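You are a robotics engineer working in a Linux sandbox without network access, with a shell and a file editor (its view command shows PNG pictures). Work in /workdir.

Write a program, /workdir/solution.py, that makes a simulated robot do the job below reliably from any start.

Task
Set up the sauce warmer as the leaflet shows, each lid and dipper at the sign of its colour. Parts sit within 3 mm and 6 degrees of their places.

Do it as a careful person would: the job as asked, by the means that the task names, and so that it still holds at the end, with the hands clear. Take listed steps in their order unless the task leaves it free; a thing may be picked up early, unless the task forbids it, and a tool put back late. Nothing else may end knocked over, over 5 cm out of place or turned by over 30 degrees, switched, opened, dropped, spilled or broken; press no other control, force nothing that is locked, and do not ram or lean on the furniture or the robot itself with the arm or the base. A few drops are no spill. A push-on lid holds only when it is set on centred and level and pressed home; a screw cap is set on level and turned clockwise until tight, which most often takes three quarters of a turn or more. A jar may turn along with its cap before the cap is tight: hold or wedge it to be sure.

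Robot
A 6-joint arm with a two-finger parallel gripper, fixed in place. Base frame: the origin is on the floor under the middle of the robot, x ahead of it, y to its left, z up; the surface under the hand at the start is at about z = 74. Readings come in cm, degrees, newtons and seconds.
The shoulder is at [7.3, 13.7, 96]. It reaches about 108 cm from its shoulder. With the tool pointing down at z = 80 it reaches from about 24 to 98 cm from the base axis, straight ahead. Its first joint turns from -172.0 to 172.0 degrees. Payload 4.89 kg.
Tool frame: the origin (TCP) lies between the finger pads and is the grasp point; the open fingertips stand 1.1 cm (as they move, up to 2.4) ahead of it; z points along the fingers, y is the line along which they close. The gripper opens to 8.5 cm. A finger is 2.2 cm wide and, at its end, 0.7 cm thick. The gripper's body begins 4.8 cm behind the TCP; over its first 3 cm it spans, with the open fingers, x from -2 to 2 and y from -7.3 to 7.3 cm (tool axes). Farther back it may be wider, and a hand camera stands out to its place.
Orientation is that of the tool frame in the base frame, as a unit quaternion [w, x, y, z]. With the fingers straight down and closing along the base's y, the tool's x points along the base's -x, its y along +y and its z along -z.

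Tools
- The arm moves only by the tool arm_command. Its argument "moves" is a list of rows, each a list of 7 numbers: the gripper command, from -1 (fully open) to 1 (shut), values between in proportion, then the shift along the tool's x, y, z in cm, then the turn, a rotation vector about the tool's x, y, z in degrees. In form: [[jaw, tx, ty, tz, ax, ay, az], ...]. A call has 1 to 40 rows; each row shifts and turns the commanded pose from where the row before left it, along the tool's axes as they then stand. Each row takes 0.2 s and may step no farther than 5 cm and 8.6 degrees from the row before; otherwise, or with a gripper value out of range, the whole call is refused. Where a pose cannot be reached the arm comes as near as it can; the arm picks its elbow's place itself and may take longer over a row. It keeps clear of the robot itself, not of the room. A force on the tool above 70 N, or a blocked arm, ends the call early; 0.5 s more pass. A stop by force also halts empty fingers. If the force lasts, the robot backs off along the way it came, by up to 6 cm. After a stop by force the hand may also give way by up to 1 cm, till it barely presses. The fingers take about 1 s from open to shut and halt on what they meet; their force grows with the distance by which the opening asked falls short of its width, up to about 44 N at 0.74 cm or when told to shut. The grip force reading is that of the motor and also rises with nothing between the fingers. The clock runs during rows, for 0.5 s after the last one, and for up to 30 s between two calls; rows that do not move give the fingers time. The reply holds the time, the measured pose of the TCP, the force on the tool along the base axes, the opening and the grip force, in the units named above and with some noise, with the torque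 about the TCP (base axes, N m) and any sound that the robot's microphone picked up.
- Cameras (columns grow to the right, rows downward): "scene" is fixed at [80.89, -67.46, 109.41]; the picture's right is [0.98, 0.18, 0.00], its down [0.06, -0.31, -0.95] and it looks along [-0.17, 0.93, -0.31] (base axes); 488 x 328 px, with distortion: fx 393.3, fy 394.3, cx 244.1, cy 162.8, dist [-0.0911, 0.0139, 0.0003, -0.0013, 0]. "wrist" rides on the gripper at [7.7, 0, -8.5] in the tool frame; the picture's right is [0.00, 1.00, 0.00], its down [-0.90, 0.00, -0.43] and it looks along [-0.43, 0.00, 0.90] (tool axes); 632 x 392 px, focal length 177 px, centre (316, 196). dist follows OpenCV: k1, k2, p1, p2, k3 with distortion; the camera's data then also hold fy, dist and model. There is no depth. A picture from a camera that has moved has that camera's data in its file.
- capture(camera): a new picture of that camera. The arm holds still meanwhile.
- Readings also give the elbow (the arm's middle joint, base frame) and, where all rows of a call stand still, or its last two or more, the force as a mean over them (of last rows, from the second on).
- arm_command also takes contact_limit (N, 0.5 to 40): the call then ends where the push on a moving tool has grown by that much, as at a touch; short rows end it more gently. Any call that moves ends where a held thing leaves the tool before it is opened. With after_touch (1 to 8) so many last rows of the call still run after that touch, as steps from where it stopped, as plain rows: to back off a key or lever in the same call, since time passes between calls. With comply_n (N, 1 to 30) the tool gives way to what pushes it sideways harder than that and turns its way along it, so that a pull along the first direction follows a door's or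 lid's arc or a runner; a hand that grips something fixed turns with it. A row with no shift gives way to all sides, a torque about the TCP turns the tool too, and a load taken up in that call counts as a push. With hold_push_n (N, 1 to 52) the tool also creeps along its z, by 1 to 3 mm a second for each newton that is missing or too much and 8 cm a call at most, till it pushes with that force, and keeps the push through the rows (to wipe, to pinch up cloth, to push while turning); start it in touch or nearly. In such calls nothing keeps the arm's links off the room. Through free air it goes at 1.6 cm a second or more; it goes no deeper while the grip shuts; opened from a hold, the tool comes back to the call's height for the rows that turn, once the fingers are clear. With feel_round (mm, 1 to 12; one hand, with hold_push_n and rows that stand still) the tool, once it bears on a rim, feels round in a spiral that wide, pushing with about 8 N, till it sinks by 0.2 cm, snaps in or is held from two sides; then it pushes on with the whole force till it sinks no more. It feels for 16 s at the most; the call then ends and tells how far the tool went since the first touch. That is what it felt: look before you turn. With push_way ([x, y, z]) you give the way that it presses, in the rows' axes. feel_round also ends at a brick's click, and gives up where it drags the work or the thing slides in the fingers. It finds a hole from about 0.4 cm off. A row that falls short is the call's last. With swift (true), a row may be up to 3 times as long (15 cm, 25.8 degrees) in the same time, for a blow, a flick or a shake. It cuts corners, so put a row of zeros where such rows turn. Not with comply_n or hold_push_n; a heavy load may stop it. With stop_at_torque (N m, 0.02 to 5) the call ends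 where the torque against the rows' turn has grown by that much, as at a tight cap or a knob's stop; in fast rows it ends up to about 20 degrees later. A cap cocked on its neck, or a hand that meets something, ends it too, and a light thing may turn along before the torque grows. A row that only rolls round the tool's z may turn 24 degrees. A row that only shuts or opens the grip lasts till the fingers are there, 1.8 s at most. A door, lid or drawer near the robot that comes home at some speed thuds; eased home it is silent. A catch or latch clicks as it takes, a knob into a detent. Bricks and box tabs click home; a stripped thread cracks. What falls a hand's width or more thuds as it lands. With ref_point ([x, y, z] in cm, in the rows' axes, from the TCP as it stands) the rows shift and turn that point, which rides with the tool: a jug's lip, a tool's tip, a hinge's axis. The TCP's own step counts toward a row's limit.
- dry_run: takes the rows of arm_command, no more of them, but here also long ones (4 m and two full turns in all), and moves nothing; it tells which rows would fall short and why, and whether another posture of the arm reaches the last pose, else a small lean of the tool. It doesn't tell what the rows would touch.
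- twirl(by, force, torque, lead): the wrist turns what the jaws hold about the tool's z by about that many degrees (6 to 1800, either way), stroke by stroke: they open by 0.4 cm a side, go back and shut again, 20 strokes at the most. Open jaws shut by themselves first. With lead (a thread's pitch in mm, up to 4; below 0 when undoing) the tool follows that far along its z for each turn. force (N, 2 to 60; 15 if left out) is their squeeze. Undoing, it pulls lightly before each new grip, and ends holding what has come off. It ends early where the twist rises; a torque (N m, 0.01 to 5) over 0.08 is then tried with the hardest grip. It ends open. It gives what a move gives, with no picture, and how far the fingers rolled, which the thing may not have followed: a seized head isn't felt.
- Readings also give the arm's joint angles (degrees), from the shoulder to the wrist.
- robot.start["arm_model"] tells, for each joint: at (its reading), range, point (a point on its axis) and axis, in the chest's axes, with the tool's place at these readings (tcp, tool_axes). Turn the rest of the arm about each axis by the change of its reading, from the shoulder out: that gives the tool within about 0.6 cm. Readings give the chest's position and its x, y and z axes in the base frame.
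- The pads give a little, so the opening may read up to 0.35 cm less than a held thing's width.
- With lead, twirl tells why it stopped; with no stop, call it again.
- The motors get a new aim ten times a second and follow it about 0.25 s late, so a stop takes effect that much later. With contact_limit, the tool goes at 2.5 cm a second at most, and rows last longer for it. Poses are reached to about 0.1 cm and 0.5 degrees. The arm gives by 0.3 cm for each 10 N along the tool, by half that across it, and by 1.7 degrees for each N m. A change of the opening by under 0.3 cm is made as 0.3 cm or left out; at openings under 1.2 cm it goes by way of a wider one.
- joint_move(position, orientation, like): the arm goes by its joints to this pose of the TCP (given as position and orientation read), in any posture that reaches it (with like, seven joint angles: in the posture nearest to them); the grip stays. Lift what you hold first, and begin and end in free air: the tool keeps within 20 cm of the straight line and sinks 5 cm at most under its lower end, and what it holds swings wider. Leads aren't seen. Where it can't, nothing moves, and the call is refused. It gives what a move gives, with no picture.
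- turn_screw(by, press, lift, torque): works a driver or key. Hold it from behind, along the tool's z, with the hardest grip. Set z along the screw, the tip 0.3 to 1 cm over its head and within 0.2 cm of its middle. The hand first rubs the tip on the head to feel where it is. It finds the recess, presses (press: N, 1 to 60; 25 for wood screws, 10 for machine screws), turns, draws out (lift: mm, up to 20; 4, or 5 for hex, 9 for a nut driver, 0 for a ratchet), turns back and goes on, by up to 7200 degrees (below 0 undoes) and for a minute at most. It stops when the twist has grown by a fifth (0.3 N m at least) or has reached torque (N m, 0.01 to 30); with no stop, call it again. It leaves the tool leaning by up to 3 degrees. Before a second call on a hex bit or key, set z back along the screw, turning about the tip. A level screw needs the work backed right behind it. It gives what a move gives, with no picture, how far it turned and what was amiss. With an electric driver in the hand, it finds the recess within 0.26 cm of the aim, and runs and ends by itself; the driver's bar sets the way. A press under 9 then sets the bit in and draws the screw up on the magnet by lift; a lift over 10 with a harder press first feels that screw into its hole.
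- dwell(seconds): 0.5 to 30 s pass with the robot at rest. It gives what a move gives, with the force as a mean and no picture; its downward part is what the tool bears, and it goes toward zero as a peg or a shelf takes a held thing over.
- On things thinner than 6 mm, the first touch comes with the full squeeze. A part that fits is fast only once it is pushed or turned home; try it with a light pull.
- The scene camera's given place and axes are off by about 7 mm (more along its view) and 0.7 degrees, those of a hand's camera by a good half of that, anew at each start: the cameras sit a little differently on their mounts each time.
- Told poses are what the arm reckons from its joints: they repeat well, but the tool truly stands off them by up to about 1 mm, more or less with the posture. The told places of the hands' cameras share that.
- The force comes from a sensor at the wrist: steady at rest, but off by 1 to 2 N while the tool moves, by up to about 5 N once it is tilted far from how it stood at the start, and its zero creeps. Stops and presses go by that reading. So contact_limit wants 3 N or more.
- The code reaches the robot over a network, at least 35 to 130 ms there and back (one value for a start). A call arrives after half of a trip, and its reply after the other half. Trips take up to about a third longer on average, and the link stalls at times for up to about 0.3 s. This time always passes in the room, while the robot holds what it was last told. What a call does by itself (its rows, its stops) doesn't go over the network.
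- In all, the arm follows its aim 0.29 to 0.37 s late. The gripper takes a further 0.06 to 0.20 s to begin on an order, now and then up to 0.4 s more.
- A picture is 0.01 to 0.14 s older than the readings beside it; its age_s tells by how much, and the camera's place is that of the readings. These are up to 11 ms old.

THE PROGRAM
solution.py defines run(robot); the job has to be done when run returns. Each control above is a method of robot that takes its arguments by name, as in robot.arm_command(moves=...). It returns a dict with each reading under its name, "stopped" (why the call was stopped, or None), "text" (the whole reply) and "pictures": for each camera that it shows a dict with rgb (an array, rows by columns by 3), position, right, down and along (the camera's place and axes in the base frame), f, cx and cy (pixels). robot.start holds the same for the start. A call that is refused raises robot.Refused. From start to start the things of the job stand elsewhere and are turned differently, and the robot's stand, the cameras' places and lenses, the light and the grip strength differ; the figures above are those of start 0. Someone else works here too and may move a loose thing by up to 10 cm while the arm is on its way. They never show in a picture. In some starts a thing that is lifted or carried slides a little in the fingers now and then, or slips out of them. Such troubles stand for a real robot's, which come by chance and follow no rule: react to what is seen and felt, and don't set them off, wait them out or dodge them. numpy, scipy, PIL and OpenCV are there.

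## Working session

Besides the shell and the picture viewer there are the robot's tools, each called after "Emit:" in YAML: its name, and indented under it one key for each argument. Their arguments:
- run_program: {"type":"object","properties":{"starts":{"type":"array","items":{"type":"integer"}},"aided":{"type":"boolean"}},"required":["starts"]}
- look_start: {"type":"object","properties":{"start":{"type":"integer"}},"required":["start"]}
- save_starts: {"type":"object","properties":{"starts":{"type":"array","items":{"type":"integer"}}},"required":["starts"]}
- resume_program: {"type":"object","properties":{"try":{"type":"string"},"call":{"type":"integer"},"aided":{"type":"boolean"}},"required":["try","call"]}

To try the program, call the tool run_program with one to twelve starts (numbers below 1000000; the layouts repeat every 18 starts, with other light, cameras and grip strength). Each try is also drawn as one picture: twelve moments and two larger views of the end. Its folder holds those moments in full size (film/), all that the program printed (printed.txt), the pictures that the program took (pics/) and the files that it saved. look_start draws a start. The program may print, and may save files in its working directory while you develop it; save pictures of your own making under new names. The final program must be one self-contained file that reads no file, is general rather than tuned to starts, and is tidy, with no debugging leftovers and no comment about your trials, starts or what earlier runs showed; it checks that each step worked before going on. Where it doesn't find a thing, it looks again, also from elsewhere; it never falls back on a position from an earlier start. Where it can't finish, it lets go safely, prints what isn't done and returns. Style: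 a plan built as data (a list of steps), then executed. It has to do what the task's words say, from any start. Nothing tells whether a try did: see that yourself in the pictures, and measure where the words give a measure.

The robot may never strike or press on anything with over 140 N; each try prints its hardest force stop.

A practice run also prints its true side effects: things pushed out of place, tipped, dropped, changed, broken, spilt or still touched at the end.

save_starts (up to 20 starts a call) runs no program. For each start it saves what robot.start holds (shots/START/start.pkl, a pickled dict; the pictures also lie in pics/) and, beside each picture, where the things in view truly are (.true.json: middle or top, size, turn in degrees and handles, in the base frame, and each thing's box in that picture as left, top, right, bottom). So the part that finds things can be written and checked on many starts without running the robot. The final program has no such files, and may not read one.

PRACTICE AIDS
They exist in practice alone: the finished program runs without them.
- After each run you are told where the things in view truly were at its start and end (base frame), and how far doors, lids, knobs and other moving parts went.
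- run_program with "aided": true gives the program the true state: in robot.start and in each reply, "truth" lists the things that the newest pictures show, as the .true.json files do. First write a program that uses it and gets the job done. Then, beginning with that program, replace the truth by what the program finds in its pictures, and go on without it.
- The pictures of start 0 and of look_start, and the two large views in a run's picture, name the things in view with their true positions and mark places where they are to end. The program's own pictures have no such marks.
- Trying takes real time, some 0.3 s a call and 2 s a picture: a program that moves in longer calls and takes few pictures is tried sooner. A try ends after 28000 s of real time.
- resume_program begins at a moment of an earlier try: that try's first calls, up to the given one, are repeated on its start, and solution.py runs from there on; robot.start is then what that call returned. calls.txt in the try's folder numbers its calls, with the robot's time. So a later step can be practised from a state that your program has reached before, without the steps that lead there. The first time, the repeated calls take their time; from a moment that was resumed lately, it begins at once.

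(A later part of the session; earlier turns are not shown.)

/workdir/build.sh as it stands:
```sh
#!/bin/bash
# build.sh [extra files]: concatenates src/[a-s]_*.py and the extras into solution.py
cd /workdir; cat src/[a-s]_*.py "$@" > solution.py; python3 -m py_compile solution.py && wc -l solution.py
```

```bash
cd /workdir; cat src/f_arm.py src/t_survey.py; cat fitshape.py | head -80; cat mm.py; cat shots/0/pics/000_scene.true.json | head -c 2500
```

```text
# --------------------------------------------------------------------------------------- arm

class Trouble(Exception):
    """Something did not go as planned; the step may be tried again."""


def tool_pose(position, yaw, lean=(0, 0, 0)):
    """The tool pointing down, its camera behind it as seen along yaw, then leaned by a turn."""
    return shift(position) @ spin(lean) @ spin(yaw * Z) @ spin(180 * Y)


def yaw_and_lean(pose):
    lean = swing(-Z, pose[:3, 2])
    return heading(spin(-lean) @ pose @ spin(-180 * Y)), lean


class Links:
    """The arm's inverse kinematics in the posture it starts in: elbow up, wrist outward."""

    def __init__(self, start):
        model = start["arm_model"]
        point, axis = np.array(model["point"]) + start["chest position"], np.array(model["axis"])
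        sideways, tcp = axis[1], np.add(model["tcp"], start["chest position"])

        def in_plane(vector):
            return norm(vector - sideways * (vector @ sideways))
        self.shoulder = point[0]
        self.upper, self.fore = in_plane(point[3] - point[1]), in_plane(point[4] - point[3])
        self.offset = (point[5] - point[0]) @ sideways
        self.hand = (tcp - point[5]) @ axis[6]
        self.knuckle = in_plane(tcp - self.hand * axis[6] - point[5])

    def solve(self, pose):
        """For a tool pose: room left to the arm's limits, last joint angle, points along the arm."""
        along = pose[:3, 2]
        wrist = pose[:3, 3] - self.hand * along - self.shoulder
        turn = np.arctan2(wrist[1], wrist[0]) - np.arcsin(min(1, self.offset / np.hypot(*wrist[:2])))
        out, sideways = np.array([np.cos(turn), np.sin(turn), 0]), np.array([-np.sin(turn), np.cos(turn), 0])
        back = unit(np.cross(sideways, along))
        joint = wrist + self.knuckle * back
        forearm_end = joint - self.offset * sideways
        span = norm(forearm_end)
        roll = np.degrees(np.arctan2(np.cross(back, pose[:3, 0]) @ along, back @ pose[:3, 0]))
        room = min(self.upper + self.fore - 1.0 - span, span - 18.0, forearm_end @ out - 5.0,
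                   (168 - abs(roll)) / 3, (60 - abs(angle_between(sideways, along) - 90)) / 3)
        foot = (self.upper ** 2 - self.fore ** 2 + span ** 2) / (2 * span)
        elbow = unit(forearm_end) * foot + np.cross(unit(forearm_end), sideways) * np.sqrt(
            max(self.upper ** 2 - foot ** 2, 0))
        points = [wrist, (wrist + joint) / 2, joint, (joint + forearm_end) / 2,
                  *np.linspace(forearm_end, elbow, 6)]
        return room, roll, np.array(points) + self.shoulder


class Arm:
    """The robot's controls in terms of poses, and its latest readings."""

    def __init__(self, robot):
        self.robot, self.links, self.mount = robot, Links(robot.start), Mount()
        self.jaw = -1.0
        self.note(robot.start)

    def note(self, reply):
        w, x, y, z = reply["orientation"]
        self.pose = shift(reply["position"])
        self.pose[:3, :3] = Rotation.from_quat([x, y, z, w]).as_matrix()
        self.opening, self.force = reply["gripper_width"], np.array(reply["ft_force"])
        self.stopped = reply["stopped"]

    def rows(self, poses):
        steps = [inverse(a) @ b for a, b in itertools.pairwise([self.pose, *poses])]
        return [[self.jaw, *step[:3, 3].tolist(), *spin_of(step).tolist()] for step in steps]

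    def can_follow(self, poses):
        return "fall short" not in self.robot.dry_run(moves=self.rows(poses))["text"]

    def follow(self, poses, **options):
        """Goes through poses that lie a row apart. Tells whether it got through without a stop."""
        rows = self.rows(poses)
        for first in range(0, len(rows), 40):
            self.note(self.robot.arm_command(moves=rows[first:first + 40], **options))
            if self.stopped:
                return False
        return True

    def line(self, goal, step=3.0, start=None):
        """Poses along a straight move, a step apart at most."""
        start = self.pose if start is None else start
        offset, turn = goal[:3, 3] - start[:3, 3], spin_of(goal @ inverse(start))
        count = int(max(norm(offset) / step, norm(turn) / min(7.5, 4 * step))) + 1
        return [nudged(start, offset * k / count, turn * k / count) for k in range(1, count + 1)]

    def set_opening(self, opening):
        self.jaw = float(np.clip(1 - 2 * opening / FULL_OPENING, -1, 1))
        self.follow([self.pose, self.pose])

    def look(self):
        picture = self.robot.capture(camera="wrist")["pictures"]["wrist"]
        return View(picture, self.opening, self.mount)


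import pickle
def run(robot):
    arm=Arm(robot); out=[]
    def go(g):
        arm.follow(arm.line(g,4.5)+[g])
    def look(tag):
        pic=robot.capture(camera='wrist')['pictures']['wrist']; out.append((tag,pic,arm.opening)); return View(pic,arm.opening,arm.mount)
    p=arm.pose[:3,3]; az=np.degrees(np.arctan2(p[1],p[0]))
    go(tool_pose(moved(spin(az*Z),(48,0,122)),az)); v=look('high')
    shape=board_shape(); sw=Sweep([v],shift(0,0,75),(-40,-100),(120,100),1.0)
    gs=sw.guesses(shape,[spin(a*Z) for a in range(0,180,3)],3)
    gs=[fit(shape,g,[v],give=(5,5,.3,.1,.1,5),reaches=(8,6,4,3,2)) for g in gs]
    ms=[match(shape,g,[v]) for g in gs]; print(ms); B=gs[int(np.argmax([m[0] for m in ms]))]
    if B[:2,1]@B[:2,3]<0: B=B@spin(180*Z)
    print(B[:3,3],heading(B))
    def reachable(t,yaw,dist,lean0=0):
        t=moved(B,t); rad=unit((t-arm.links.shoulder)*(1,1,0))
        for k in (0,10,-10,20,-20,30,-30,40,50):
            P=tool_pose(t,yaw,np.cross(rad,Z)*k+lean0)@shift(-2.0,0,8.6-dist)
            if arm.links.solve(P)[0]>0: return P
    yaw=heading(B)+90
    for x,y in [(-36,-11),(-12,-11),(12,-11),(36,-11),(36,12),(12,12),(-12,12),(-36,12)]:
        P=reachable((x,y,0),yaw,32); go(P); look('survey'); print(arm.stopped,np.round(arm.pose[:3,3]-P[:3,3],1),arm.links.solve(arm.pose)[:2])
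    for dy,ln in [(0,-8),(-60,15),(-120,15),(0,25),(60,15),(120,15)]:
        y=yaw+dy; P=reachable((0,5,2),y,22,ln*spin(y*Z)[:3,1]*-1)
        if P is None: continue
        go(tool_pose(moved(B,(0,2,22)),y-dy/2)); go(P); look('cal')
    pickle.dump(dict(B=B,out=out),open('survey.pkl','wb'))
import glob,pickle,sys
for f in ('a_geometry','c_gripper','d_vision'): exec(open(f'/workdir/src/{f}.py').read())
def views(d,pat='v*.pkl',w=8.5):
    m=Mount(); x=np.load(d+'/he.npy'); m.pose=shift(x[:3])@spin(x[3:6])
    return [View(pickle.load(open(f,'rb'))['pictures']['wrist'],w,m) for f in sorted(glob.glob(d+'/'+pat))],m
def overlay(v,shape,pose,s=4,pad=12,size=None):
    p,t=v.edges_of(shape,pose,[]); uv=v.project(moved(pose,p))[0]
    l,t_=np.maximum(uv.min(0)-pad,0).astype(int); r,b=(uv.max(0)+pad).astype(int)
    im=v.rgb[t_:b,l:r,::-1]
    if size: s=min(size[0]/im.shape[1],size[1]/im.shape[0])
    im=cv2.resize((255*(im/255.)**.7).astype(np.uint8),None,fx=s,fy=s,interpolation=cv2.INTER_CUBIC)
    for u in uv: cv2.circle(im,tuple(int(x) for x in ((u-[l,t_]+.5)*s-.5).round()),1,(255,0,255),-1)
    if size:
        o=np.zeros((size[1],size[0],3),np.uint8); h,w=im[:size[1],:size[0]].shape[:2]; o[:h,:w]=im[:h,:w]; im=o
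    return im
def fit(make,P,poses,V,fixed=(),dof=(1,1,0,0,0,1),reaches=(4,4,3,3,2,2,1.5,1.5,1.2,1.2,1.2),cal=None,maxd=30):
    P=dict(P); keys=[k for k in P if k not in fixed]; poses=list(poses); dofs=dof if isinstance(dof,list) else [dof]*len(poses)
    for it,reach in enumerate(reaches):
        S=make(P); Ss=[]
        for k in keys:
            for e in (1e-4,-1e-4):
                s=make({**P,k:P[k]+e})
                if len(s.points)==len(S.points) and [len(a) for a,_ in s.drums]==[len(a) for a,_ in S.drums]: break
            Ss.append((s,e))
        n=len(keys)+6*len(poses)+6; H=np.zeros((n,n)); g=np.zeros(n); E=[]
        for i,T in enumerate(poses):
          for v in V:
            if norm(v.eye-T[:3,3])>maxd: continue
            eye=moved(inverse(T),v.eye); p,t=S.edges_from(eye); pw=moved(T,p)
            keep=(norm(np.cross(unit(pw-v.eye),t@T[:3,:3].T))>.25)&v.sees(pw,[(S,T)])
            if keep.sum()<10: continue
            A,b,pts=edge_equations(v,S,T,(p[keep],t[keep]),reach)
            J=np.zeros((len(b),n)); J[:,len(keys)+6*i:len(keys)+6*i+6]=A*dofs[i]
            for j,(s,e) in enumerate(Ss):
                if it>=1: J[:,j]=(((s.edges_from(eye)[0]-p)[keep]/e)@T[:3,:3].T*A[:,:3]).sum(1)
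            if cal:
                C=v.camera[:3,:3]; J[:,-6:]=-np.c_[A[:,:3]@C,np.radians(np.cross(pts-v.eye,A[:,:3]))@C]
            H+=J.T@J; g+=J.T@b; E.append(b[norm(A)>0])
        x=np.linalg.solve(H+np.eye(n)*np.r_[[100]*len(keys),[10,10,10,.1,.1,.1]*(len(poses)+1)],g)*1.3
        for j,k in enumerate(keys): P[k]+=x[j]
        for i in range(len(poses)):
            y=x[len(keys)+6*i:][:6]; poses[i]=nudged(poses[i],y[:3],y[3:],moved(poses[i],S.middle))
        if cal: cal.pose=cal.pose@shift(x[-6:-3])@spin(x[-3:])
    print({k:round(float(v),2) for k,v in P.items()},'rms',np.concatenate(E).std().round(2))
    for T in poses: print('  ',moved(T,S.middle).round(2),round(heading(T),2),round(angle_between(T[:3,2],Z),1))
    if cal: print('cal',cal.pose[:3,3].round(3),spin_of(cal.pose).round(3))
    return P,poses
def base(P):
    s=Shape(.5); d=P['deck']
    s.box(0,0,P['L'],P['W'],d-P['t'],d,'top foot')
    for x in (-1,0,1):
        x*=P['sp']
        s.cylinder(x,P['cy'],P['cr'],d,P['ch'],'top foot'); s.cylinder(x,P['cy'],P['ci'],d,P['ch'],'foot',True)
        s.cylinder(x,P['dy'],P['dr'],d,P['dh'],'top foot side'); s.cylinder(x,P['dy'],P['di'],d,P['dh'],'foot',True)
        s.circle(x,P['cy'],P['ci'],P['ch2']); s.circle(x,P['dy'],P['di'],P['dh2'])
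        s.box(x,P['sy'],P['sl'],P['sw'],d,P['sh']); s.box(x,P['sy'],P['sli'],P['swi'],d,P['sh'],'',True); s.rectangle(x,P['sy'],P['sli'],P['swi'],P['sh2'])
    for x in (-P['ex'],P['ex']):
        s.box(x,P['ey'],P['ew'],P['el'],d,P['eh']); s.box(x,P['ey'],P['ewi'],P['eli'],d,P['eh'],'',True); s.rectangle(x,P['ey'],P['ewi'],P['eli'],P['eh2'])
    return s
PB=dict(deck=1.3,t=.3,L=30,W=17.6,sp=9,cy=-.8,cr=2.55,ci=2.28,ch=2.0,ch2=1.85,dy=6.4,dr=2.15,di=1.88,dh=2.7,dh2=2.55,sy=-7.8,sl=6,sw=1.2,sh=2.4,sh2=2.25,sli=5.4,swi=.65,ex=13.9,ey=-.8,ew=1.2,el=9.7,eh=4,eh2=3.85,ewi=.65,eli=9.2)
if __name__=='__main__':
    V,m=views('runs/005_start1')
    P,(T,)=fit(base,PB,[shift(45.5,-23.5,75)@spin(-90*Z)],V,fixed=('eh',),cal=m,reaches=(4,4,4,3,3,3,2,2,2,1.5,1.5,1.2,1.2,1.2,1.2))
    np.save('runs/005_start1/he2.npy',np.r_[m.pose[:3,3],spin_of(m.pose)])
    S=base(P)
    cv2.imwrite('v/a.png',np.vstack([overlay(V[1],S,T,size=(1500,800)),np.hstack([overlay(V[27],S,T,size=(800,500)),overlay(V[6],S,T,size=(700,500))])]))
import sys,pickle,cv2,numpy as np
# mm.py dir out scale names...
d=sys.argv[1]; s=float(sys.argv[3]); ims=[]
for n in sys.argv[4:]:
    o=pickle.load(open(f'{d}/{n}.pkl','rb')); im=list(o['pictures'].values())[0]['rgb'][:,:,::-1]
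    im=im[:300,66:566]
    im=cv2.resize((255*(im/255.)**.75).astype(np.uint8),None,fx=s,fy=s,interpolation=cv2.INTER_CUBIC); cv2.putText(im,n,(5,20),0,.7,(0,255,255),2); ims.append(im)
if len(ims)%2: ims.append(ims[0]*0)
cv2.imwrite(sys.argv[2],np.vstack([np.hstack(ims[i:i+2]) for i in range(0,len(ims),2)]))
{"time_s": 0.0, "things": [{"name": "warmer base", "centre": [50.9, 28.7, 77.0], "size": [30.0, 17.6, 4.0], "yaw": 133.0, "tilt": 0, "foot_top_z": [75.0, 79.0], "box": [147, 143, 254, 194]}, {"name": "warming candle", "centre": [40.5, 18.7, 76.1], "size": [4.4, 4.4, 2.2], "yaw": -144.0, "tilt": 0, "foot_top_z": [75.0, 77.2], "box": [137, 171, 155, 185]}, {"name": "sauce pot", "centre": [11.4, 48.7, 77.4], "size": [8.4, 8.2, 5.2], "yaw": -52.0, "tilt": 18, "foot_top_z": [73.5, 81.3], "box": [87, 129, 113, 148]}, {"name": "yellow knob lid", "centre": [82.7, -7.3, 76.3], "size": [8.2, 8.2, 3.2], "yaw": -119.0, "tilt": 16, "foot_top_z": [73.4, 79.2], "box": [289, 230, 336, 264]}, {"name": "yellow dipper", "centre": [92.0, 22.6, 75.9], "size": [3.6, 3.9, 14.0], "yaw": -57.0, "tilt": 88, "foot_top_z": [73.7, 78.0], "box": [326, 181, 378, 198]}, {"name": "yellow dhal sign", "centre": [62.8, -4.5, 77.2], "size": [5.2, 0.5, 4.4], "yaw": -45.0, "tilt": 0, "foot_top_z": [75.0, 79.4], "box": [199, 207, 216, 233]}, {"name": "warming candle", "centre": [56.8, -7.0, 75.7], "size": [4.4, 4.4, 2.2], "yaw": -17.0, "tilt": 18, "foot_top_z": [73.7, 77.6], "box": [159, 220, 186, 245]}, {"name": "sauce pot", "centre": [23.3, 52.1, 77.6], "size": [8.4, 8.2, 5.2], "yaw": -45.0, "tilt": 0, "foot_top_z": [75.0, 80.2], "box": [125, 127, 151, 147]}, {"name": "green knob lid", "centre": [91.2, 1.4, 76.3], "size": [8.2, 8.2, 3.2], "yaw": 138.0, "tilt": 15, "foot_top_z": [73.7, 79.0], "box": [337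, 213, 379, 243]}, {"name": "green dipper", "centre": [70.9, 1.8, 82.0], "size": [3.6, 3.9, 14.0], "yaw": -121.0, "tilt": 0, "foot_top_z": [75.0, 89.0], "box": [245, 155, 266, 225]}, {"name": "green chutney sign", "centre": [66.7, -0.5, 77.2], "size": [5.2, 0.5, 4.4], "yaw": -45.0, "tilt": 0, "foot_top_z": [75.0, 79.4], "box": [223, 200, 240, 225]}, {"name": "warming candle", "centre": [42.3, 7.5, 75.7], "size": [4.4, 4.4, 2.2], "yaw": 159.0, "tilt": 18, "foot_top_z": [73.7, 77.7], "box": [123, 187, 145, 207]}, {"name": "sauce pot", "centre": [28.1, 61.9, 77.6], "size": [8.4, 8.2, 5.2], "yaw": -147.0, "tilt": 0, "foot_top_z": [75.0, 80.2], "box": [150, 121, 174, 140]}, {"name": "red knob lid", "centre": [72.8, -17.4, 76.3], "size": [8.2, 8.2, 3.2], "yaw": 79.0, "tilt": 16, "foot_top_z": [73.3, 79.4], "box": [221, 254, 273, 295]}, {"name": "red dipper", "centre": [77.2, 8.2, 82.0], "size": [3.6, 3.9, 14.0], "yaw": 53.0, "tilt": 0, "foot_top_z": [75.0, 89.0], "box": [280, 145, 298, 214]}, {"name":
```

View /workdir/start0/pics/000_scene.png

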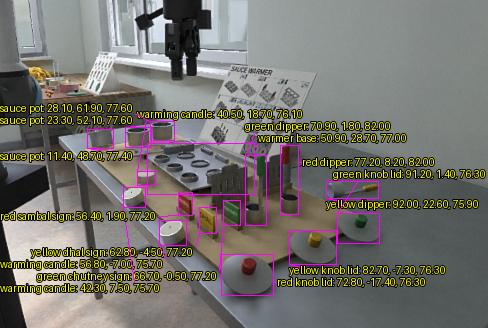

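```bash
cd /workdir; ./build.sh src/t_survey.py
```

```text
856 solution.py
```

Emit:
run_program:
  starts: [0,2]

```text
start 0: the program ran to its end; ended at 53 s after 36 calls; force stops 0; side effects: none; picture: runs/008_start0/film.png
truly, at the start (base frame, cm): warmer base middle [50.9, 28.7, 77.0], turned 133.0 degrees; warming candle middle [40.5, 18.7, 76.1], turned -144.0 degrees; sauce pot middle [11.4, 48.7, 77.4], turned -52.0 degrees; yellow knob lid middle [82.7, -7.3, 76.3], turned -119.0 degrees; yellow dipper middle [92.0, 22.6, 75.9], turned -57.0 degrees; yellow dhal sign middle [62.8, -4.5, 77.2], turned -45.0 degrees; warming candle middle [56.8, -7.0, 75.7], turned -17.0 degrees; sauce pot middle [23.3, 52.1, 77.6], turned -45.0 degrees; green knob lid middle [91.2, 1.4, 76.3], turned 138.0 degrees; green dipper middle [70.9, 1.8, 82.0], turned -121.0 degrees; green chutney sign middle [66.7, -0.5, 77.2], turned -45.0 degrees; warming candle middle [42.3, 7.5, 75.7], turned 159.0 degrees; sauce pot middle [28.1, 61.9, 77.6], turned -147.0 degrees; red knob lid middle [72.8, -17.4, 76.3], turned 79.0 degrees; red dipper middle [77.2, 8.2, 82.0], turned 53.0 degrees; red sambal sign middle [56.4, 1.9, 77.2], turned -45.0 degrees
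truly, at the end (base frame, cm): warmer base middle [50.9, 28.7, 77.0], turned 133.0 degrees; warming candle middle [40.5, 18.7, 76.1], turned -144.0 degrees; sauce pot middle [11.4, 48.7, 77.4], turned -52.0 degrees; yellow knob lid middle [82.7, -7.3, 76.3], turned -119.0 degrees; yellow dipper middle [92.0, 22.6, 75.9], turned -57.0 degrees; yellow dhal sign middle [62.8, -4.5, 77.2], turned -45.0 degrees; warming candle middle [56.8, -7.0, 75.7], turned -17.0 degrees; sauce pot middle [23.3, 52.1, 77.6], turned -45.0 degrees; green knob lid middle [91.2, 1.4, 76.3], turned 138.0 degrees; green dipper middle [70.9, 1.8, 82.0], turned -121.0 degrees; green chutney sign middle [66.7, -0.5, 77.2], turned -45.0 degrees; warming candle middle [42.3, 7.5, 75.7], turned 159.0 degrees; sauce pot middle [28.1, 61.9, 77.6], turned -147.0 degrees; red knob lid middle [72.8, -17.4, 76.3], turned 79.0 degrees; red dipper middle [77.2, 8.2, 82.0], turned 53.0 degrees; red sambal sign middle [56.4, 1.9, 77.2], turned -45.0 degrees
[(np.float64(0.6938077153689701), 0.9451219512195121), (np.float64(0.6329669325326158), 0.9085365853658537), (np.float64(0.5947203901323664), 0.9329268292682927)]
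[49.64271381 26.11973509 74.46881709] -45.133016905984846
None [-0.  0.  0.] (np.float64(19.94660853294668), np.float64(13.929778970197226))
None [0.  0.1 0.1] (np.float64(19.96003743298942), np.float64(-19.619315521235816))
None [0.1 0.  0.1] (np.float64(19.96733940331268), np.float64(-47.89125806897882))
None [-0. -0.  0.] (np.float64(19.975481997420534), np.float64(-62.33732685193325))
None [-0.1  0.1 -0.1] (np.float64(7.410880985704296), np.float64(-46.79714535573484))
None [ 0.  -0.1  0. ] (np.float64(18.476414850600868), np.float64(-32.32145323351893))
None [-0.1 -0.1  0. ] (np.float64(19.9688102172644), np.float64(-12.911846679643155))
None [ 0.1  0.1 -0. ] (np.float64(18.59103326337653), np.float64(9.292876439651408))

start 2: the program ran to its end; ended at 49 s after 36 calls; force stops 0; side effects: none; picture: runs/008_start2/film.png
truly, at the start (base frame, cm): warmer base middle [61.6, 30.1, 77.0], turned -55.0 degrees; warming candle middle [44.1, 26.1, 76.1], turned -144.0 degrees; sauce pot middle [17.0, 44.3, 77.6], turned 23.0 degrees; yellow knob lid middle [85.8, -2.3, 76.6], turned -45.0 degrees; yellow dipper middle [89.4, 13.2, 82.0], turned 146.0 degrees; yellow dhal sign middle [70.0, -4.2, 77.2], turned -45.0 degrees; warming candle middle [46.1, 11.5, 75.7], turned 106.0 degrees; sauce pot middle [23.2, 55.0, 77.2], turned -45.0 degrees; green knob lid middle [97.2, 3.1, 76.6], turned -104.0 degrees; green dipper middle [79.8, 2.6, 82.0], turned -151.0 degrees; green chutney sign middle [73.9, -0.4, 77.2], turned -45.0 degrees; warming candle middle [65.6, -8.3, 75.7], turned 162.0 degrees; sauce pot middle [42.2, 62.6, 77.6], turned -165.0 degrees; red knob lid middle [79.3, -15.6, 76.6], turned 62.0 degrees; red dipper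 middle [80.2, 10.8, 82.0], turned -137.0 degrees; red sambal sign middle [63.6, 2.1, 77.2], turned -45.0 degrees
truly, at the end (base frame, cm): warmer base middle [61.6, 30.1, 77.0], turned -55.0 degrees; warming candle middle [44.1, 26.1, 76.1], turned -144.0 degrees; sauce pot middle [17.0, 44.3, 77.6], turned 23.0 degrees; yellow knob lid middle [85.8, -2.3, 76.6], turned -45.0 degrees; yellow dipper middle [89.4, 13.2, 82.0], turned 146.0 degrees; yellow dhal sign middle [70.0, -4.2, 77.2], turned -45.0 degrees; warming candle middle [46.1, 11.5, 75.7], turned 106.0 degrees; sauce pot middle [23.2, 55.0, 77.2], turned -45.0 degrees; green knob lid middle [97.2, 3.1, 76.6], turned -104.0 degrees; green dipper middle [79.8, 2.6, 82.0], turned -151.0 degrees; green chutney sign middle [73.9, -0.4, 77.2], turned -45.0 degrees; warming candle middle [65.6, -8.3, 75.7], turned 162.0 degrees; sauce pot middle [42.2, 62.6, 77.6], turned -165.0 degrees; red knob lid middle [79.3, -15.6, 76.6], turned 62.0 degrees; red dipper middle [80.2, 10.8, 82.0], turned -137.0 degrees; red sambal sign middle [63.6, 2.1, 77.2], turned -45.0 degrees
[(np.float64(0.6898868191970413), 0.8475609756097561), (np.float64(0.4477590840721005), 0.9329268292682927), (np.float64(0.33885554554528147), 0.9329268292682927)]
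[58.78352284 24.78820211 74.96701169] -45.27843826421138
None [-0.  -0.1 -0.2] (np.float64(19.948903423217903), np.float64(3.746762460197402))
None [ 0.1 -0.   0.1] (np.float64(19.961896935679118), np.float64(-26.075202123011252))
None [-0.  -0.  -0.1] (np.float64(19.965009155961088), np.float64(-48.48133414840044))
None [-0.1 -0.1  0.1] (np.float64(14.435177779559282), np.float64(-61.18387923640305))
None [0.1 0.  0. ] (np.float64(7.139652107264041), np.float64(-48.256107868579655))
None [ 0.  0. -0.] (np.float64(10.736858951272126), np.float64(-34.546329243468094))
None [-0.1  0.1  0. ] (np.float64(16.862425342602762), np.float64(-17.284019600681958))
None [ 0.1  0.  -0. ] (np.float64(15.421836817045161), np.float64(2.5092475659427134))
```

```bash
cd /workdir; cat > mont2.py <<'E'
import sys,glob,cv2,numpy as np
# mont2.py out cols scale files...
out,cols,s=sys.argv[1],int(sys.argv[2]),float(sys.argv[3]); ims=[]
for f in sys.argv[4:]:
    im=cv2.imread(f); im=cv2.resize((255*(im/255.)**.8).astype(np.uint8),None,fx=s,fy=s,interpolation=cv2.INTER_AREA if s<1 else cv2.INTER_CUBIC)
    cv2.putText(im,f.split('/')[-1][:8],(3,14),0,.5,(0,255,255),1); ims.append(im)
while len(ims)%cols: ims.append(ims[0]*0)
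cv2.imwrite(out,np.vstack([np.hstack(ims[i:i+cols]) for i in range(0,len(ims),cols)]))
E
python3 mont2.py v/a.png 3 0.8 $(ls runs/008_start0/pics/*wrist.png | tail -15)
```

```text
(no output)
```

View /workdir/v/a.png

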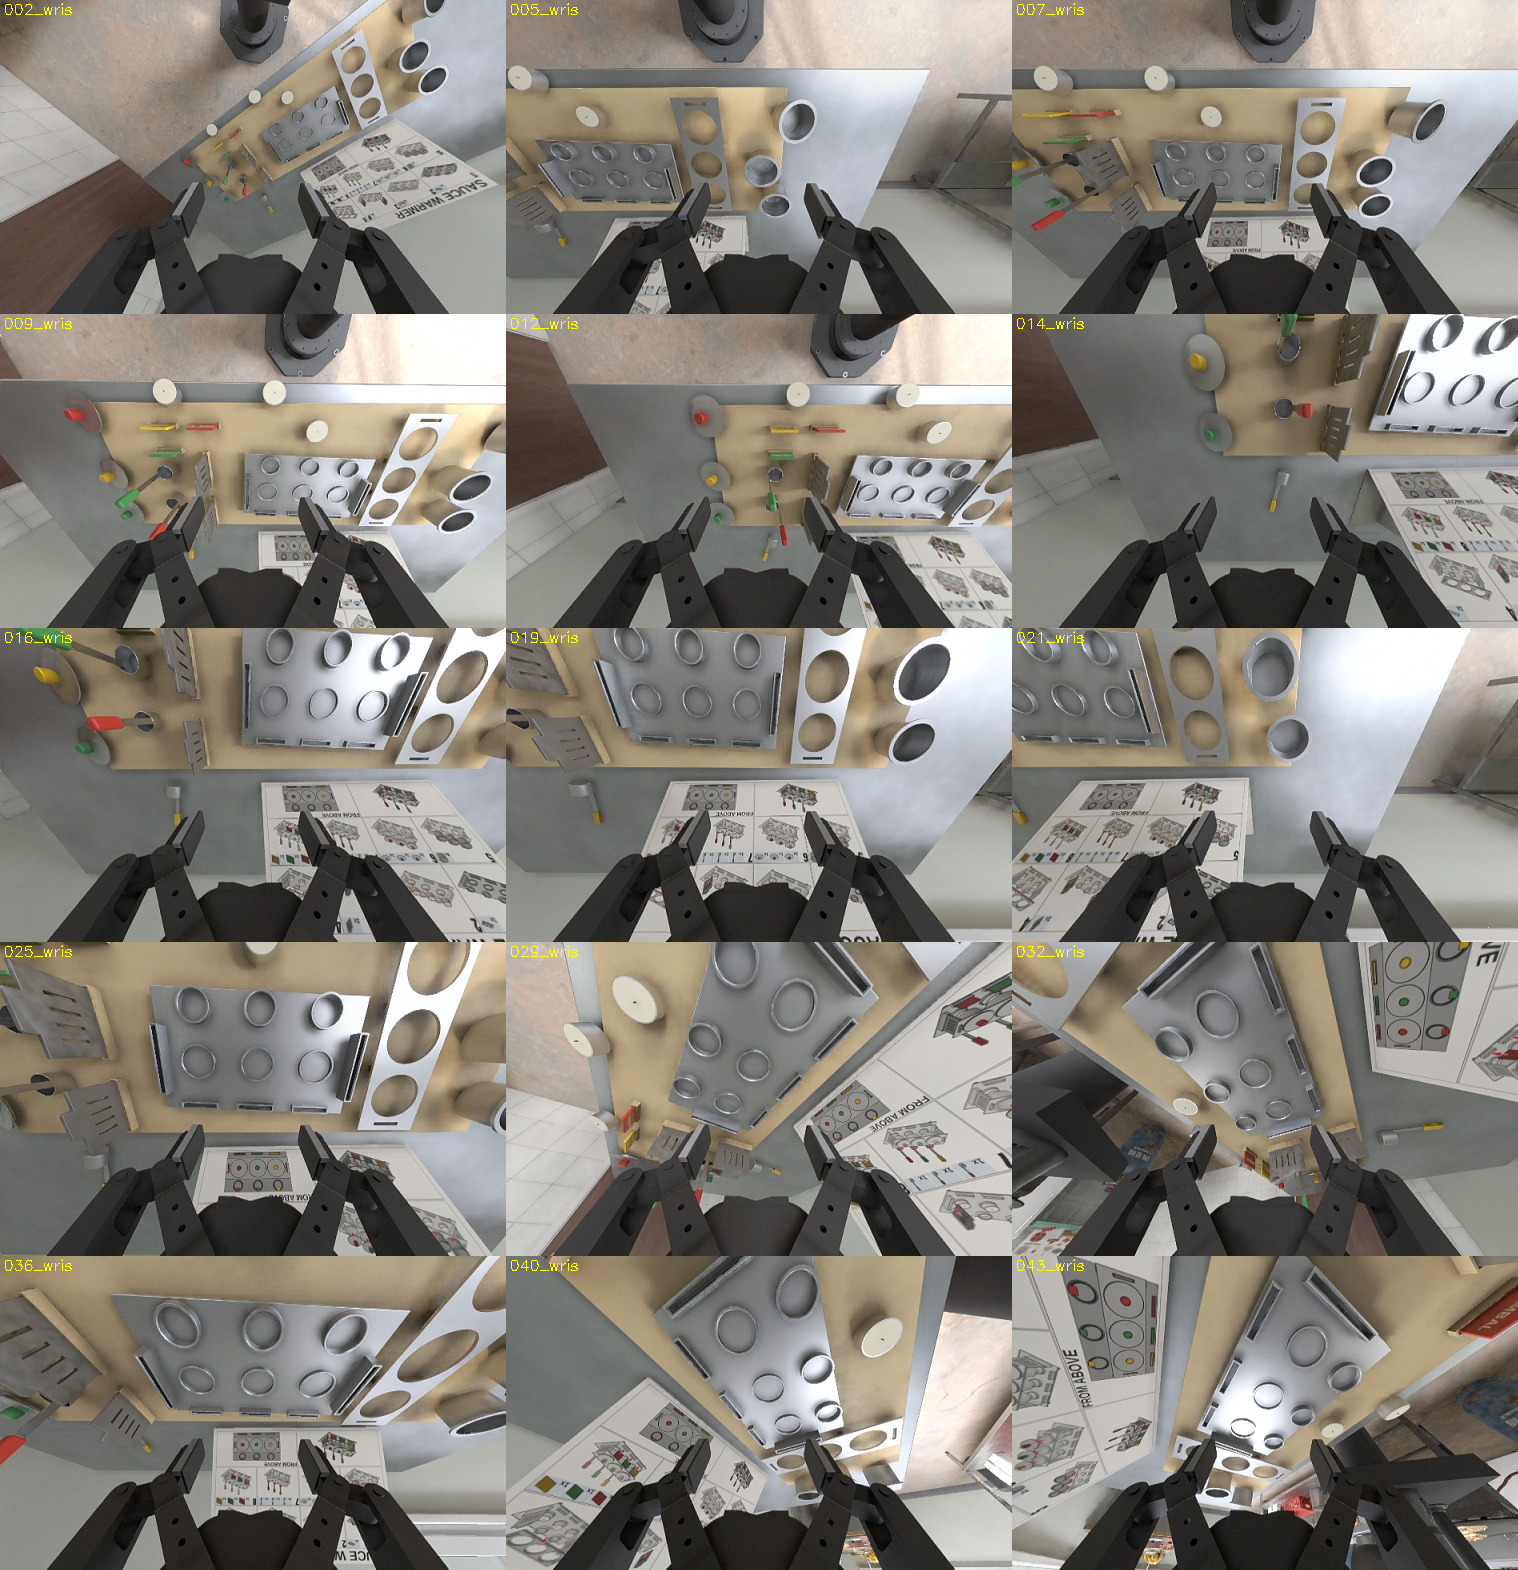

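```bash
cd /workdir; sed -i 's/; print(arm.stopped,np.round.*$//; s/; print(ms);/;/' src/t_survey.py; ./build.sh src/t_survey.py
```

```text
856 solution.py
```

Emit:
run_program:
  starts: [1,3,4,5,6,7,8,9]

```text
start 1: the program ran to its end; ended at 48 s after 36 calls; force stops 0; side effects: none; picture: runs/009_start1/film.png
truly, at the start (base frame, cm): warmer base middle [45.5, -23.5, 77.0], turned -90.0 degrees; warming candle middle [32.9, -21.4, 76.1], turned 179.0 degrees; sauce pot middle [27.0, 17.4, 77.6], turned 14.0 degrees; yellow knob lid middle [39.9, -65.7, 76.6], turned 138.0 degrees; yellow dipper middle [64.1, -53.0, 75.9], turned -90.0 degrees; yellow dhal sign middle [26.5, -52.5, 77.2], turned -90.0 degrees; warming candle middle [20.5, -7.5, 75.7], turned -27.0 degrees; sauce pot middle [38.4, 19.7, 77.6], turned -81.0 degrees; green knob lid middle [52.8, -65.7, 76.6], turned 45.0 degrees; green dipper middle [38.7, -49.5, 82.0], turned -6.0 degrees; green chutney sign middle [32.0, -52.5, 77.2], turned -90.0 degrees; warming candle middle [22.7, -35.2, 76.1], turned -114.0 degrees; sauce pot middle [54.9, 22.3, 77.2], turned 48.0 degrees; red knob lid middle [26.3, -68.8, 76.3], turned -72.0 degrees; red dipper middle [45.4, -52.5, 82.0], turned -90.0 degrees; red sambal sign middle [26.5, -43.5, 77.2], turned -90.0 degrees
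truly, at the end (base frame, cm): warmer base middle [45.5, -23.5, 77.0], turned -90.0 degrees; warming candle middle [32.9, -21.4, 76.1], turned 179.0 degrees; sauce pot middle [27.0, 17.4, 77.6], turned 14.0 degrees; yellow knob lid middle [39.9, -65.7, 76.6], turned 138.0 degrees; yellow dipper middle [64.1, -53.0, 75.9], turned -90.0 degrees; yellow dhal sign middle [26.5, -52.5, 77.2], turned -90.0 degrees; warming candle middle [20.5, -7.5, 75.7], turned -27.0 degrees; sauce pot middle [38.4, 19.7, 77.6], turned -81.0 degrees; green knob lid middle [52.8, -65.7, 76.6], turned 45.0 degrees; green dipper middle [38.7, -49.5, 82.0], turned -6.0 degrees; green chutney sign middle [32.0, -52.5, 77.2], turned -90.0 degrees; warming candle middle [22.7, -35.2, 76.1], turned -114.0 degrees; sauce pot middle [54.9, 22.3, 77.2], turned 48.0 degrees; red knob lid middle [26.3, -68.8, 76.3], turned -72.0 degrees; red dipper middle [45.4, -52.5, 82.0], turned -90.0 degrees; red sambal sign middle [26.5, -43.5, 77.2], turned -90.0 degrees
[ 39.40799153 -23.07728806  74.88672676] -90.29403504774183

start 3: the program ran to its end; ended at 48 s after 36 calls; force stops 0; side effects: none; picture: runs/009_start3/film.png
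truly, at the start (base frame, cm): warmer base middle [62.9, 29.7, 77.0], turned -45.0 degrees; warming candle middle [47.5, 24.5, 76.1], turned 165.0 degrees; sauce pot middle [22.8, 44.4, 77.6], turned -45.0 degrees; yellow knob lid middle [87.5, -4.7, 76.6], turned -100.0 degrees; yellow dipper middle [92.9, 29.3, 75.9], turned -47.0 degrees; yellow dhal sign middle [70.0, -4.2, 77.2], turned -45.0 degrees; warming candle middle [42.4, 17.4, 76.1], turned -125.0 degrees; sauce pot middle [29.0, 53.9, 77.6], turned 128.0 degrees; green knob lid middle [101.2, 4.1, 76.3], turned 77.0 degrees; green dipper middle [74.4, 5.4, 82.0], turned -39.0 degrees; green chutney sign middle [73.9, -0.4, 77.2], turned -45.0 degrees; warming candle middle [61.6, 10.0, 76.1], turned 19.0 degrees; sauce pot middle [44.1, 63.1, 77.6], turned -43.0 degrees; red knob lid middle [77.6, -10.5, 76.6], turned -45.0 degrees; red dipper middle [81.1, 7.7, 82.0], turned -45.0 degrees; red sambal sign middle [63.6, 2.1, 77.2], turned -45.0 degrees
truly, at the end (base frame, cm): warmer base middle [62.9, 29.7, 77.0], turned -45.0 degrees; warming candle middle [47.5, 24.5, 76.1], turned 165.0 degrees; sauce pot middle [22.8, 44.4, 77.6], turned -45.0 degrees; yellow knob lid middle [87.5, -4.7, 76.6], turned -100.0 degrees; yellow dipper middle [92.9, 29.3, 75.9], turned -47.0 degrees; yellow dhal sign middle [70.0, -4.2, 77.2], turned -45.0 degrees; warming candle middle [42.4, 17.4, 76.1], turned -125.0 degrees; sauce pot middle [29.0, 53.9, 77.6], turned 128.0 degrees; green knob lid middle [101.2, 4.1, 76.3], turned 77.0 degrees; green dipper middle [74.4, 5.4, 82.0], turned -39.0 degrees; green chutney sign middle [73.9, -0.4, 77.2], turned -45.0 degrees; warming candle middle [61.6, 10.0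, 76.1], turned 19.0 degrees; sauce pot middle [44.1, 63.1, 77.6], turned -43.0 degrees; red knob lid middle [77.6, -10.5, 76.6], turned -45.0 degrees; red dipper middle [81.1, 7.7, 82.0], turned -45.0 degrees; red sambal sign middle [63.6, 2.1, 77.2], turned -45.0 degrees
[57.60224472 25.34428789 75.23933982] -44.767741161407756

start 4: the program ran to its end; ended at 47 s after 36 calls; force stops 0; side effects: none; picture: runs/009_start4/film.png
truly, at the start (base frame, cm): warmer base middle [59.9, 23.3, 77.0], turned -44.0 degrees; warming candle middle [57.6, -6.4, 76.1], turned 130.0 degrees; sauce pot middle [19.6, 37.5, 77.6], turned -44.0 degrees; yellow knob lid middle [83.2, -8.4, 76.6], turned -44.0 degrees; yellow dipper middle [85.6, 11.4, 82.0], turned -133.0 degrees; yellow dhal sign middle [67.5, -10.6, 77.2], turned -44.0 degrees; warming candle middle [36.4, 19.8, 76.1], turned -24.0 degrees; sauce pot middle [27.6, 45.7, 77.6], turned -44.0 degrees; green dipper middle [75.8, -4.4, 82.0], turned -165.0 degrees; green chutney sign middle [71.3, -6.6, 77.2], turned -44.0 degrees; warming candle middle [46.9, 18.1, 76.1], turned -141.0 degrees; sauce pot middle [36.9, 56.9, 77.6], turned 76.0 degrees; red knob lid middle [78.1, -22.4, 76.4], turned 149.0 degrees; red dipper middle [79.4, 4.1, 82.0], turned -65.0 degrees; red sambal sign middle [61.0, -4.3, 77.2], turned -44.0 degrees; end panel middle [68.9, 2.7, 79.6], turned -44.0 degrees
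truly, at the end (base frame, cm): warmer base middle [59.9, 23.3, 77.0], turned -44.0 degrees; warming candle middle [57.6, -6.4, 76.1], turned 130.0 degrees; sauce pot middle [19.6, 37.5, 77.6], turned -44.0 degrees; yellow knob lid middle [83.2, -8.4, 76.6], turned -44.0 degrees; yellow dipper middle [85.6, 11.4, 82.0], turned -133.0 degrees; yellow dhal sign middle [67.5, -10.6, 77.2], turned -44.0 degrees; warming candle middle [36.4, 19.8, 76.1], turned -24.0 degrees; sauce pot middle [27.6, 45.7, 77.6], turned -44.0 degrees; green dipper middle [75.8, -4.4, 82.0], turned -165.0 degrees; green chutney sign middle [71.3, -6.6, 77.2], turned -44.0 degrees; warming candle middle [46.9, 18.1, 76.1], turned -141.0 degrees; sauce pot middle [36.9, 56.9, 77.6], turned 76.0 degrees; red knob lid middle [78.1, -22.4, 76.4], turned 149.0 degrees; red dipper middle [79.4, 4.1, 82.0], turned -65.0 degrees; red sambal sign middle [61.0, -4.3, 77.2], turned -44.0 degrees; end panel middle [68.9, 2.7, 79.6], turned -44.0 degrees
[55.29205525 18.50105567 74.56729825] -44.77125143798674

start 5: the program ran to its end; ended at 49 s after 36 calls; force stops 0; side effects: none; picture: runs/009_start5/film.png
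truly, at the start (base frame, cm): warmer base middle [57.4, 21.2, 77.0], turned -46.0 degrees; warming candle middle [58.0, 1.1, 76.1], turned 6.0 degrees; sauce pot middle [10.2, 39.1, 77.2], turned 64.0 degrees; yellow knob lid middle [77.7, -14.3, 76.6], turned -112.0 degrees; yellow dipper middle [84.5, 8.2, 82.0], turned 47.0 degrees; yellow dhal sign middle [64.1, -12.8, 77.2], turned -46.0 degrees; warming candle middle [42.5, 16.5, 76.1], turned -145.0 degrees; sauce pot middle [26.1, 41.9, 77.6], turned 131.0 degrees; green knob lid middle [93.4, -3.8, 76.6], turned 12.0 degrees; green dipper middle [72.4, -4.7, 82.0], turned -46.0 degrees; green chutney sign middle [68.0, -9.0, 77.2], turned -46.0 degrees; warming candle middle [30.4, 13.8, 75.8], turned 105.0 degrees; sauce pot middle [30.4, 54.4, 77.6], turned 127.0 degrees; red knob lid middle [67.9, -22.5, 76.6], turned 174.0 degrees; red dipper middle [79.6, -0.6, 82.0], turned -34.0 degrees; red sambal sign middle [57.8, -6.4, 77.2], turned -46.0 degrees
truly, at the end (base frame, cm): warmer base middle [57.4, 21.2, 77.0], turned -46.0 degrees; warming candle middle [58.0, 1.1, 76.1], turned 6.0 degrees; sauce pot middle [10.2, 39.1, 77.2], turned 64.0 degrees; yellow knob lid middle [77.7, -14.3, 76.6], turned -112.0 degrees; yellow dipper middle [84.5, 8.2, 82.0], turned 47.0 degrees; yellow dhal sign middle [64.1, -12.8, 77.2], turned -46.0 degrees; warming candle middle [42.5, 16.5, 76.1], turned -145.0 degrees; sauce pot middle [26.1, 41.9, 77.6], turned 131.0 degrees; green knob lid middle [93.4, -3.8, 76.6], turned 12.0 degrees; green dipper middle [72.4, -4.7, 82.0], turned -46.0 degrees; green chutney sign middle [68.0, -9.0, 77.2], turned -46.0 degrees; warming candle middle [30.4, 13.8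, 75.8], turned 105.0 degrees; sauce pot middle [30.4, 54.4, 77.6], turned 127.0 degrees; red dipper middle [79.6, -0.6, 82.0], turned -34.0 degrees; red sambal sign middle [57.8, -6.4, 77.2], turned -46.0 degrees; end panel middle [65.9, 0.4, 79.6], turned -46.0 degrees
[52.33656442 17.35064479 75.51231263] -45.59320092582219

start 6: the program ran to its end; ended at 48 s after 36 calls; force stops 0; side effects: none; picture: runs/009_start6/film.png
truly, at the start (base frame, cm): warmer base middle [58.2, 12.1, 77.0], turned -45.0 degrees; warming candle middle [36.5, 3.9, 76.1], turned 75.0 degrees; sauce pot middle [13.8, 25.8, 77.6], turned 147.0 degrees; yellow knob lid middle [81.0, -19.9, 76.6], turned -45.0 degrees; yellow dipper middle [87.3, -3.3, 82.0], turned 131.0 degrees; yellow dhal sign middle [65.3, -21.9, 77.2], turned -45.0 degrees; warming candle middle [46.9, -4.7, 76.1], turned 26.0 degrees; sauce pot middle [22.7, 40.7, 77.3], turned -90.0 degrees; green knob lid middle [91.4, -11.5, 76.6], turned 32.0 degrees; green dipper middle [73.5, -13.6, 82.0], turned -45.0 degrees; green chutney sign middle [69.2, -18.0, 77.2], turned -45.0 degrees; warming candle middle [48.6, 3.7, 76.1], turned 151.0 degrees; sauce pot middle [34.5, 48.4, 77.6], turned -29.0 degrees; red knob lid middle [74.6, -36.1, 76.2], turned 165.0 degrees; red dipper middle [78.6, -8.5, 82.0], turned -45.0 degrees; red sambal sign middle [58.9, -15.5, 77.2], turned -45.0 degrees
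truly, at the end (base frame, cm): warmer base middle [58.2, 12.1, 77.0], turned -45.0 degrees; warming candle middle [36.5, 3.9, 76.1], turned 75.0 degrees; sauce pot middle [13.8, 25.8, 77.6], turned 147.0 degrees; yellow knob lid middle [81.0, -19.9, 76.6], turned -45.0 degrees; yellow dipper middle [87.3, -3.3, 82.0], turned 131.0 degrees; yellow dhal sign middle [65.3, -21.9, 77.2], turned -45.0 degrees; warming candle middle [46.9, -4.7, 76.1], turned 26.0 degrees; sauce pot middle [22.7, 40.7, 77.3], turned -90.0 degrees; green knob lid middle [91.4, -11.5, 76.6], turned 32.0 degrees; green dipper middle [73.5, -13.6, 82.0], turned -45.0 degrees; green chutney sign middle [69.2, -18.0, 77.2], turned -45.0 degrees; warming candle middle [48.6, 3.7, 76.1], turned 151.0 degrees; sauce pot middle [34.5, 48.4, 77.6], turned -29.0 degrees; red knob lid middle [74.6, -36.1, 76.2], turned 165.0 degrees; red dipper middle [78.6, -8.5, 82.0], turned -45.0 degrees; red sambal sign middle [58.9, -15.5, 77.2], turned -45.0 degrees
[52.86813107  7.25445307 74.89693214] -44.92769696056326

start 7: the program ran to its end; ended at 47 s after 36 calls; force stops 0; side effects: none; picture: runs/009_start7/film.png
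truly, at the start (base frame, cm): warmer base middle [56.3, 14.3, 77.0], turned -46.0 degrees; warming candle middle [34.0, 9.6, 76.1], turned 17.0 degrees; sauce pot middle [14.2, 30.5, 77.6], turned -70.0 degrees; yellow knob lid middle [81.9, -17.7, 76.6], turned 86.0 degrees; yellow dipper middle [83.3, -3.8, 82.0], turned -91.0 degrees; yellow dhal sign middle [62.7, -19.8, 77.2], turned -46.0 degrees; warming candle middle [38.4, -0.5, 76.1], turned -129.0 degrees; sauce pot middle [21.7, 40.8, 77.6], turned 22.0 degrees; green knob lid middle [94.0, -8.1, 76.3], turned -61.0 degrees; green dipper middle [68.6, -9.0, 82.0], turned -79.0 degrees; green chutney sign middle [66.7, -16.0, 77.2], turned -46.0 degrees; warming candle middle [49.1, -7.5, 76.1], turned 70.0 degrees; sauce pot middle [29.3, 51.8, 77.2], turned 163.0 degrees; red knob lid middle [69.0, -32.6, 76.6], turned -140.0 degrees; red dipper middle [74.1, -3.8, 82.0], turned -136.0 degrees; red sambal sign middle [56.5, -13.3, 77.2], turned -46.0 degrees
truly, at the end (base frame, cm): warmer base middle [56.3, 14.3, 77.0], turned -46.0 degrees; warming candle middle [34.0, 9.6, 76.1], turned 17.0 degrees; sauce pot middle [14.2, 30.5, 77.6], turned -70.0 degrees; yellow knob lid middle [81.9, -17.7, 76.6], turned 86.0 degrees; yellow dipper middle [83.3, -3.8, 82.0], turned -91.0 degrees; yellow dhal sign middle [62.7, -19.8, 77.2], turned -46.0 degrees; warming candle middle [38.4, -0.5, 76.1], turned -129.0 degrees; sauce pot middle [21.7, 40.8, 77.6], turned 22.0 degrees; green knob lid middle [94.0, -8.1, 76.3], turned -61.0 degrees; green dipper middle [68.6, -9.0, 82.0], turned -79.0 degrees; green chutney sign middle [66.7, -16.0, 77.2], turned -46.0 degrees; warming candle middle [49.1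, -7.5, 76.1], turned 70.0 degrees; sauce pot middle [29.3, 51.8, 77.2], turned 163.0 degrees; red knob lid middle [69.0, -32.6, 76.6], turned -140.0 degrees; red dipper middle [74.1, -3.8, 82.0], turned -136.0 degrees; red sambal sign middle [56.5, -13.3, 77.2], turned -46.0 degrees
[51.98350673  9.42500768 75.05405306] -46.41388806492075

start 8: the program ran to its end; ended at 48 s after 36 calls; force stops 0; side effects: none; picture: runs/009_start8/film.png
truly, at the start (base frame, cm): warmer base middle [50.8, 26.3, 77.0], turned -45.0 degrees; warming candle middle [48.5, 6.2, 76.1], turned -160.0 degrees; sauce pot middle [10.5, 40.7, 77.6], turned -45.0 degrees; yellow knob lid middle [78.4, -10.1, 76.3], turned 175.0 degrees; yellow dipper middle [76.4, 11.0, 82.0], turned -45.0 degrees; yellow dhal sign middle [58.2, -7.5, 77.2], turned -45.0 degrees; warming candle middle [44.8, 12.9, 76.1], turned -80.0 degrees; sauce pot middle [19.3, 51.1, 77.6], turned -44.0 degrees; green knob lid middle [89.5, 5.1, 76.3], turned -63.0 degrees; green dipper middle [66.3, 0.8, 82.0], turned -45.0 degrees; green chutney sign middle [62.0, -3.6, 77.2], turned -45.0 degrees; warming candle middle [37.8, 21.1, 76.1], turned -49.0 degrees; sauce pot middle [25.2, 58.9, 77.6], turned -48.0 degrees; red knob lid middle [66.4, -16.8, 76.6], turned -122.0 degrees; red dipper middle [71.4, 5.9, 82.0], turned -45.0 degrees; red sambal sign middle [51.7, -1.2, 77.2], turned -45.0 degrees
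truly, at the end (base frame, cm): warmer base middle [50.8, 26.3, 77.0], turned -45.0 degrees; warming candle middle [48.5, 6.2, 76.1], turned -160.0 degrees; sauce pot middle [10.5, 40.7, 77.6], turned -45.0 degrees; yellow knob lid middle [78.4, -10.1, 76.3], turned 175.0 degrees; yellow dipper middle [76.4, 11.0, 82.0], turned -45.0 degrees; yellow dhal sign middle [58.2, -7.5, 77.2], turned -45.0 degrees; warming candle middle [44.8, 12.9, 76.1], turned -80.0 degrees; sauce pot middle [19.3, 51.1, 77.6], turned -44.0 degrees; green knob lid middle [89.5, 5.1, 76.3], turned -63.0 degrees; green dipper middle [66.3, 0.8, 82.0], turned -45.0 degrees; green chutney sign middle [62.0, -3.6, 77.2], turned -45.0 degrees; warming candle middle [37.8, 21.1, 76.1], turned -49.0 degrees; sauce pot middle [25.2, 58.9, 77.6], turned -48.0 degrees; red knob lid middle [66.4, -16.8, 76.6], turned -122.0 degrees; red dipper middle [71.4, 5.9, 82.0], turned -45.0 degrees; red sambal sign middle [51.7, -1.2, 77.2], turned -45.0 degrees
[49.55589025 18.58659861 74.67266085] -44.360147777015

start 9: the program ran to its end; ended at 47 s after 36 calls; force stops 0; side effects: none; picture: runs/009_start9/film.png
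truly, at the start (base frame, cm): warmer base middle [63.8, 27.9, 77.0], turned -45.0 degrees; warming candle middle [43.2, 16.4, 76.1], turned 130.0 degrees; sauce pot middle [17.3, 42.8, 77.6], turned -55.0 degrees; yellow knob lid middle [93.1, -2.8, 76.6], turned -92.0 degrees; yellow dipper middle [100.7, 20.9, 75.7], turned -42.0 degrees; yellow dhal sign middle [70.9, -6.0, 77.2], turned -45.0 degrees; warming candle middle [48.3, 22.3, 76.1], turned -48.0 degrees; sauce pot middle [31.8, 50.8, 77.6], turned -45.0 degrees; green knob lid middle [101.0, 8.1, 76.2], turned 101.0 degrees; green dipper middle [78.9, 0.5, 82.0], turned -17.0 degrees; green chutney sign middle [74.8, -2.2, 77.2], turned -45.0 degrees; warming candle middle [66.1, -9.5, 75.7], turned -25.0 degrees; sauce pot middle [44.8, 63.2, 77.4], turned -78.0 degrees; red knob lid middle [81.5, -15.2, 76.6], turned 8.0 degrees; red dipper middle [83.8, 9.7, 82.0], turned 8.0 degrees; red sambal sign middle [64.5, 0.3, 77.2], turned -45.0 degrees
truly, at the end (base frame, cm): warmer base middle [63.8, 27.9, 77.0], turned -45.0 degrees; warming candle middle [43.2, 16.4, 76.1], turned 130.0 degrees; sauce pot middle [17.3, 42.8, 77.6], turned -55.0 degrees; yellow knob lid middle [93.1, -2.8, 76.6], turned -92.0 degrees; yellow dipper middle [100.7, 20.9, 75.7], turned -42.0 degrees; yellow dhal sign middle [70.9, -6.0, 77.2], turned -45.0 degrees; warming candle middle [48.3, 22.3, 76.1], turned -48.0 degrees; sauce pot middle [31.8, 50.8, 77.6], turned -45.0 degrees; green knob lid middle [101.0, 8.1, 76.2], turned 101.0 degrees; green dipper middle [78.9, 0.5, 82.0], turned -17.0 degrees; green chutney sign middle [74.8, -2.2, 77.2], turned -45.0 degrees; warming candle middle [66.1, -9.5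, 75.7], turned -25.0 degrees; sauce pot middle [44.8, 63.2, 77.4], turned -78.0 degrees; red knob lid middle [81.5, -15.2, 76.6], turned 8.0 degrees; red dipper middle [83.8, 9.7, 82.0], turned 8.0 degrees; red sambal sign middle [64.5, 0.3, 77.2], turned -45.0 degrees
[58.58968331 23.26939881 74.72923426] -45.46342838435211
```

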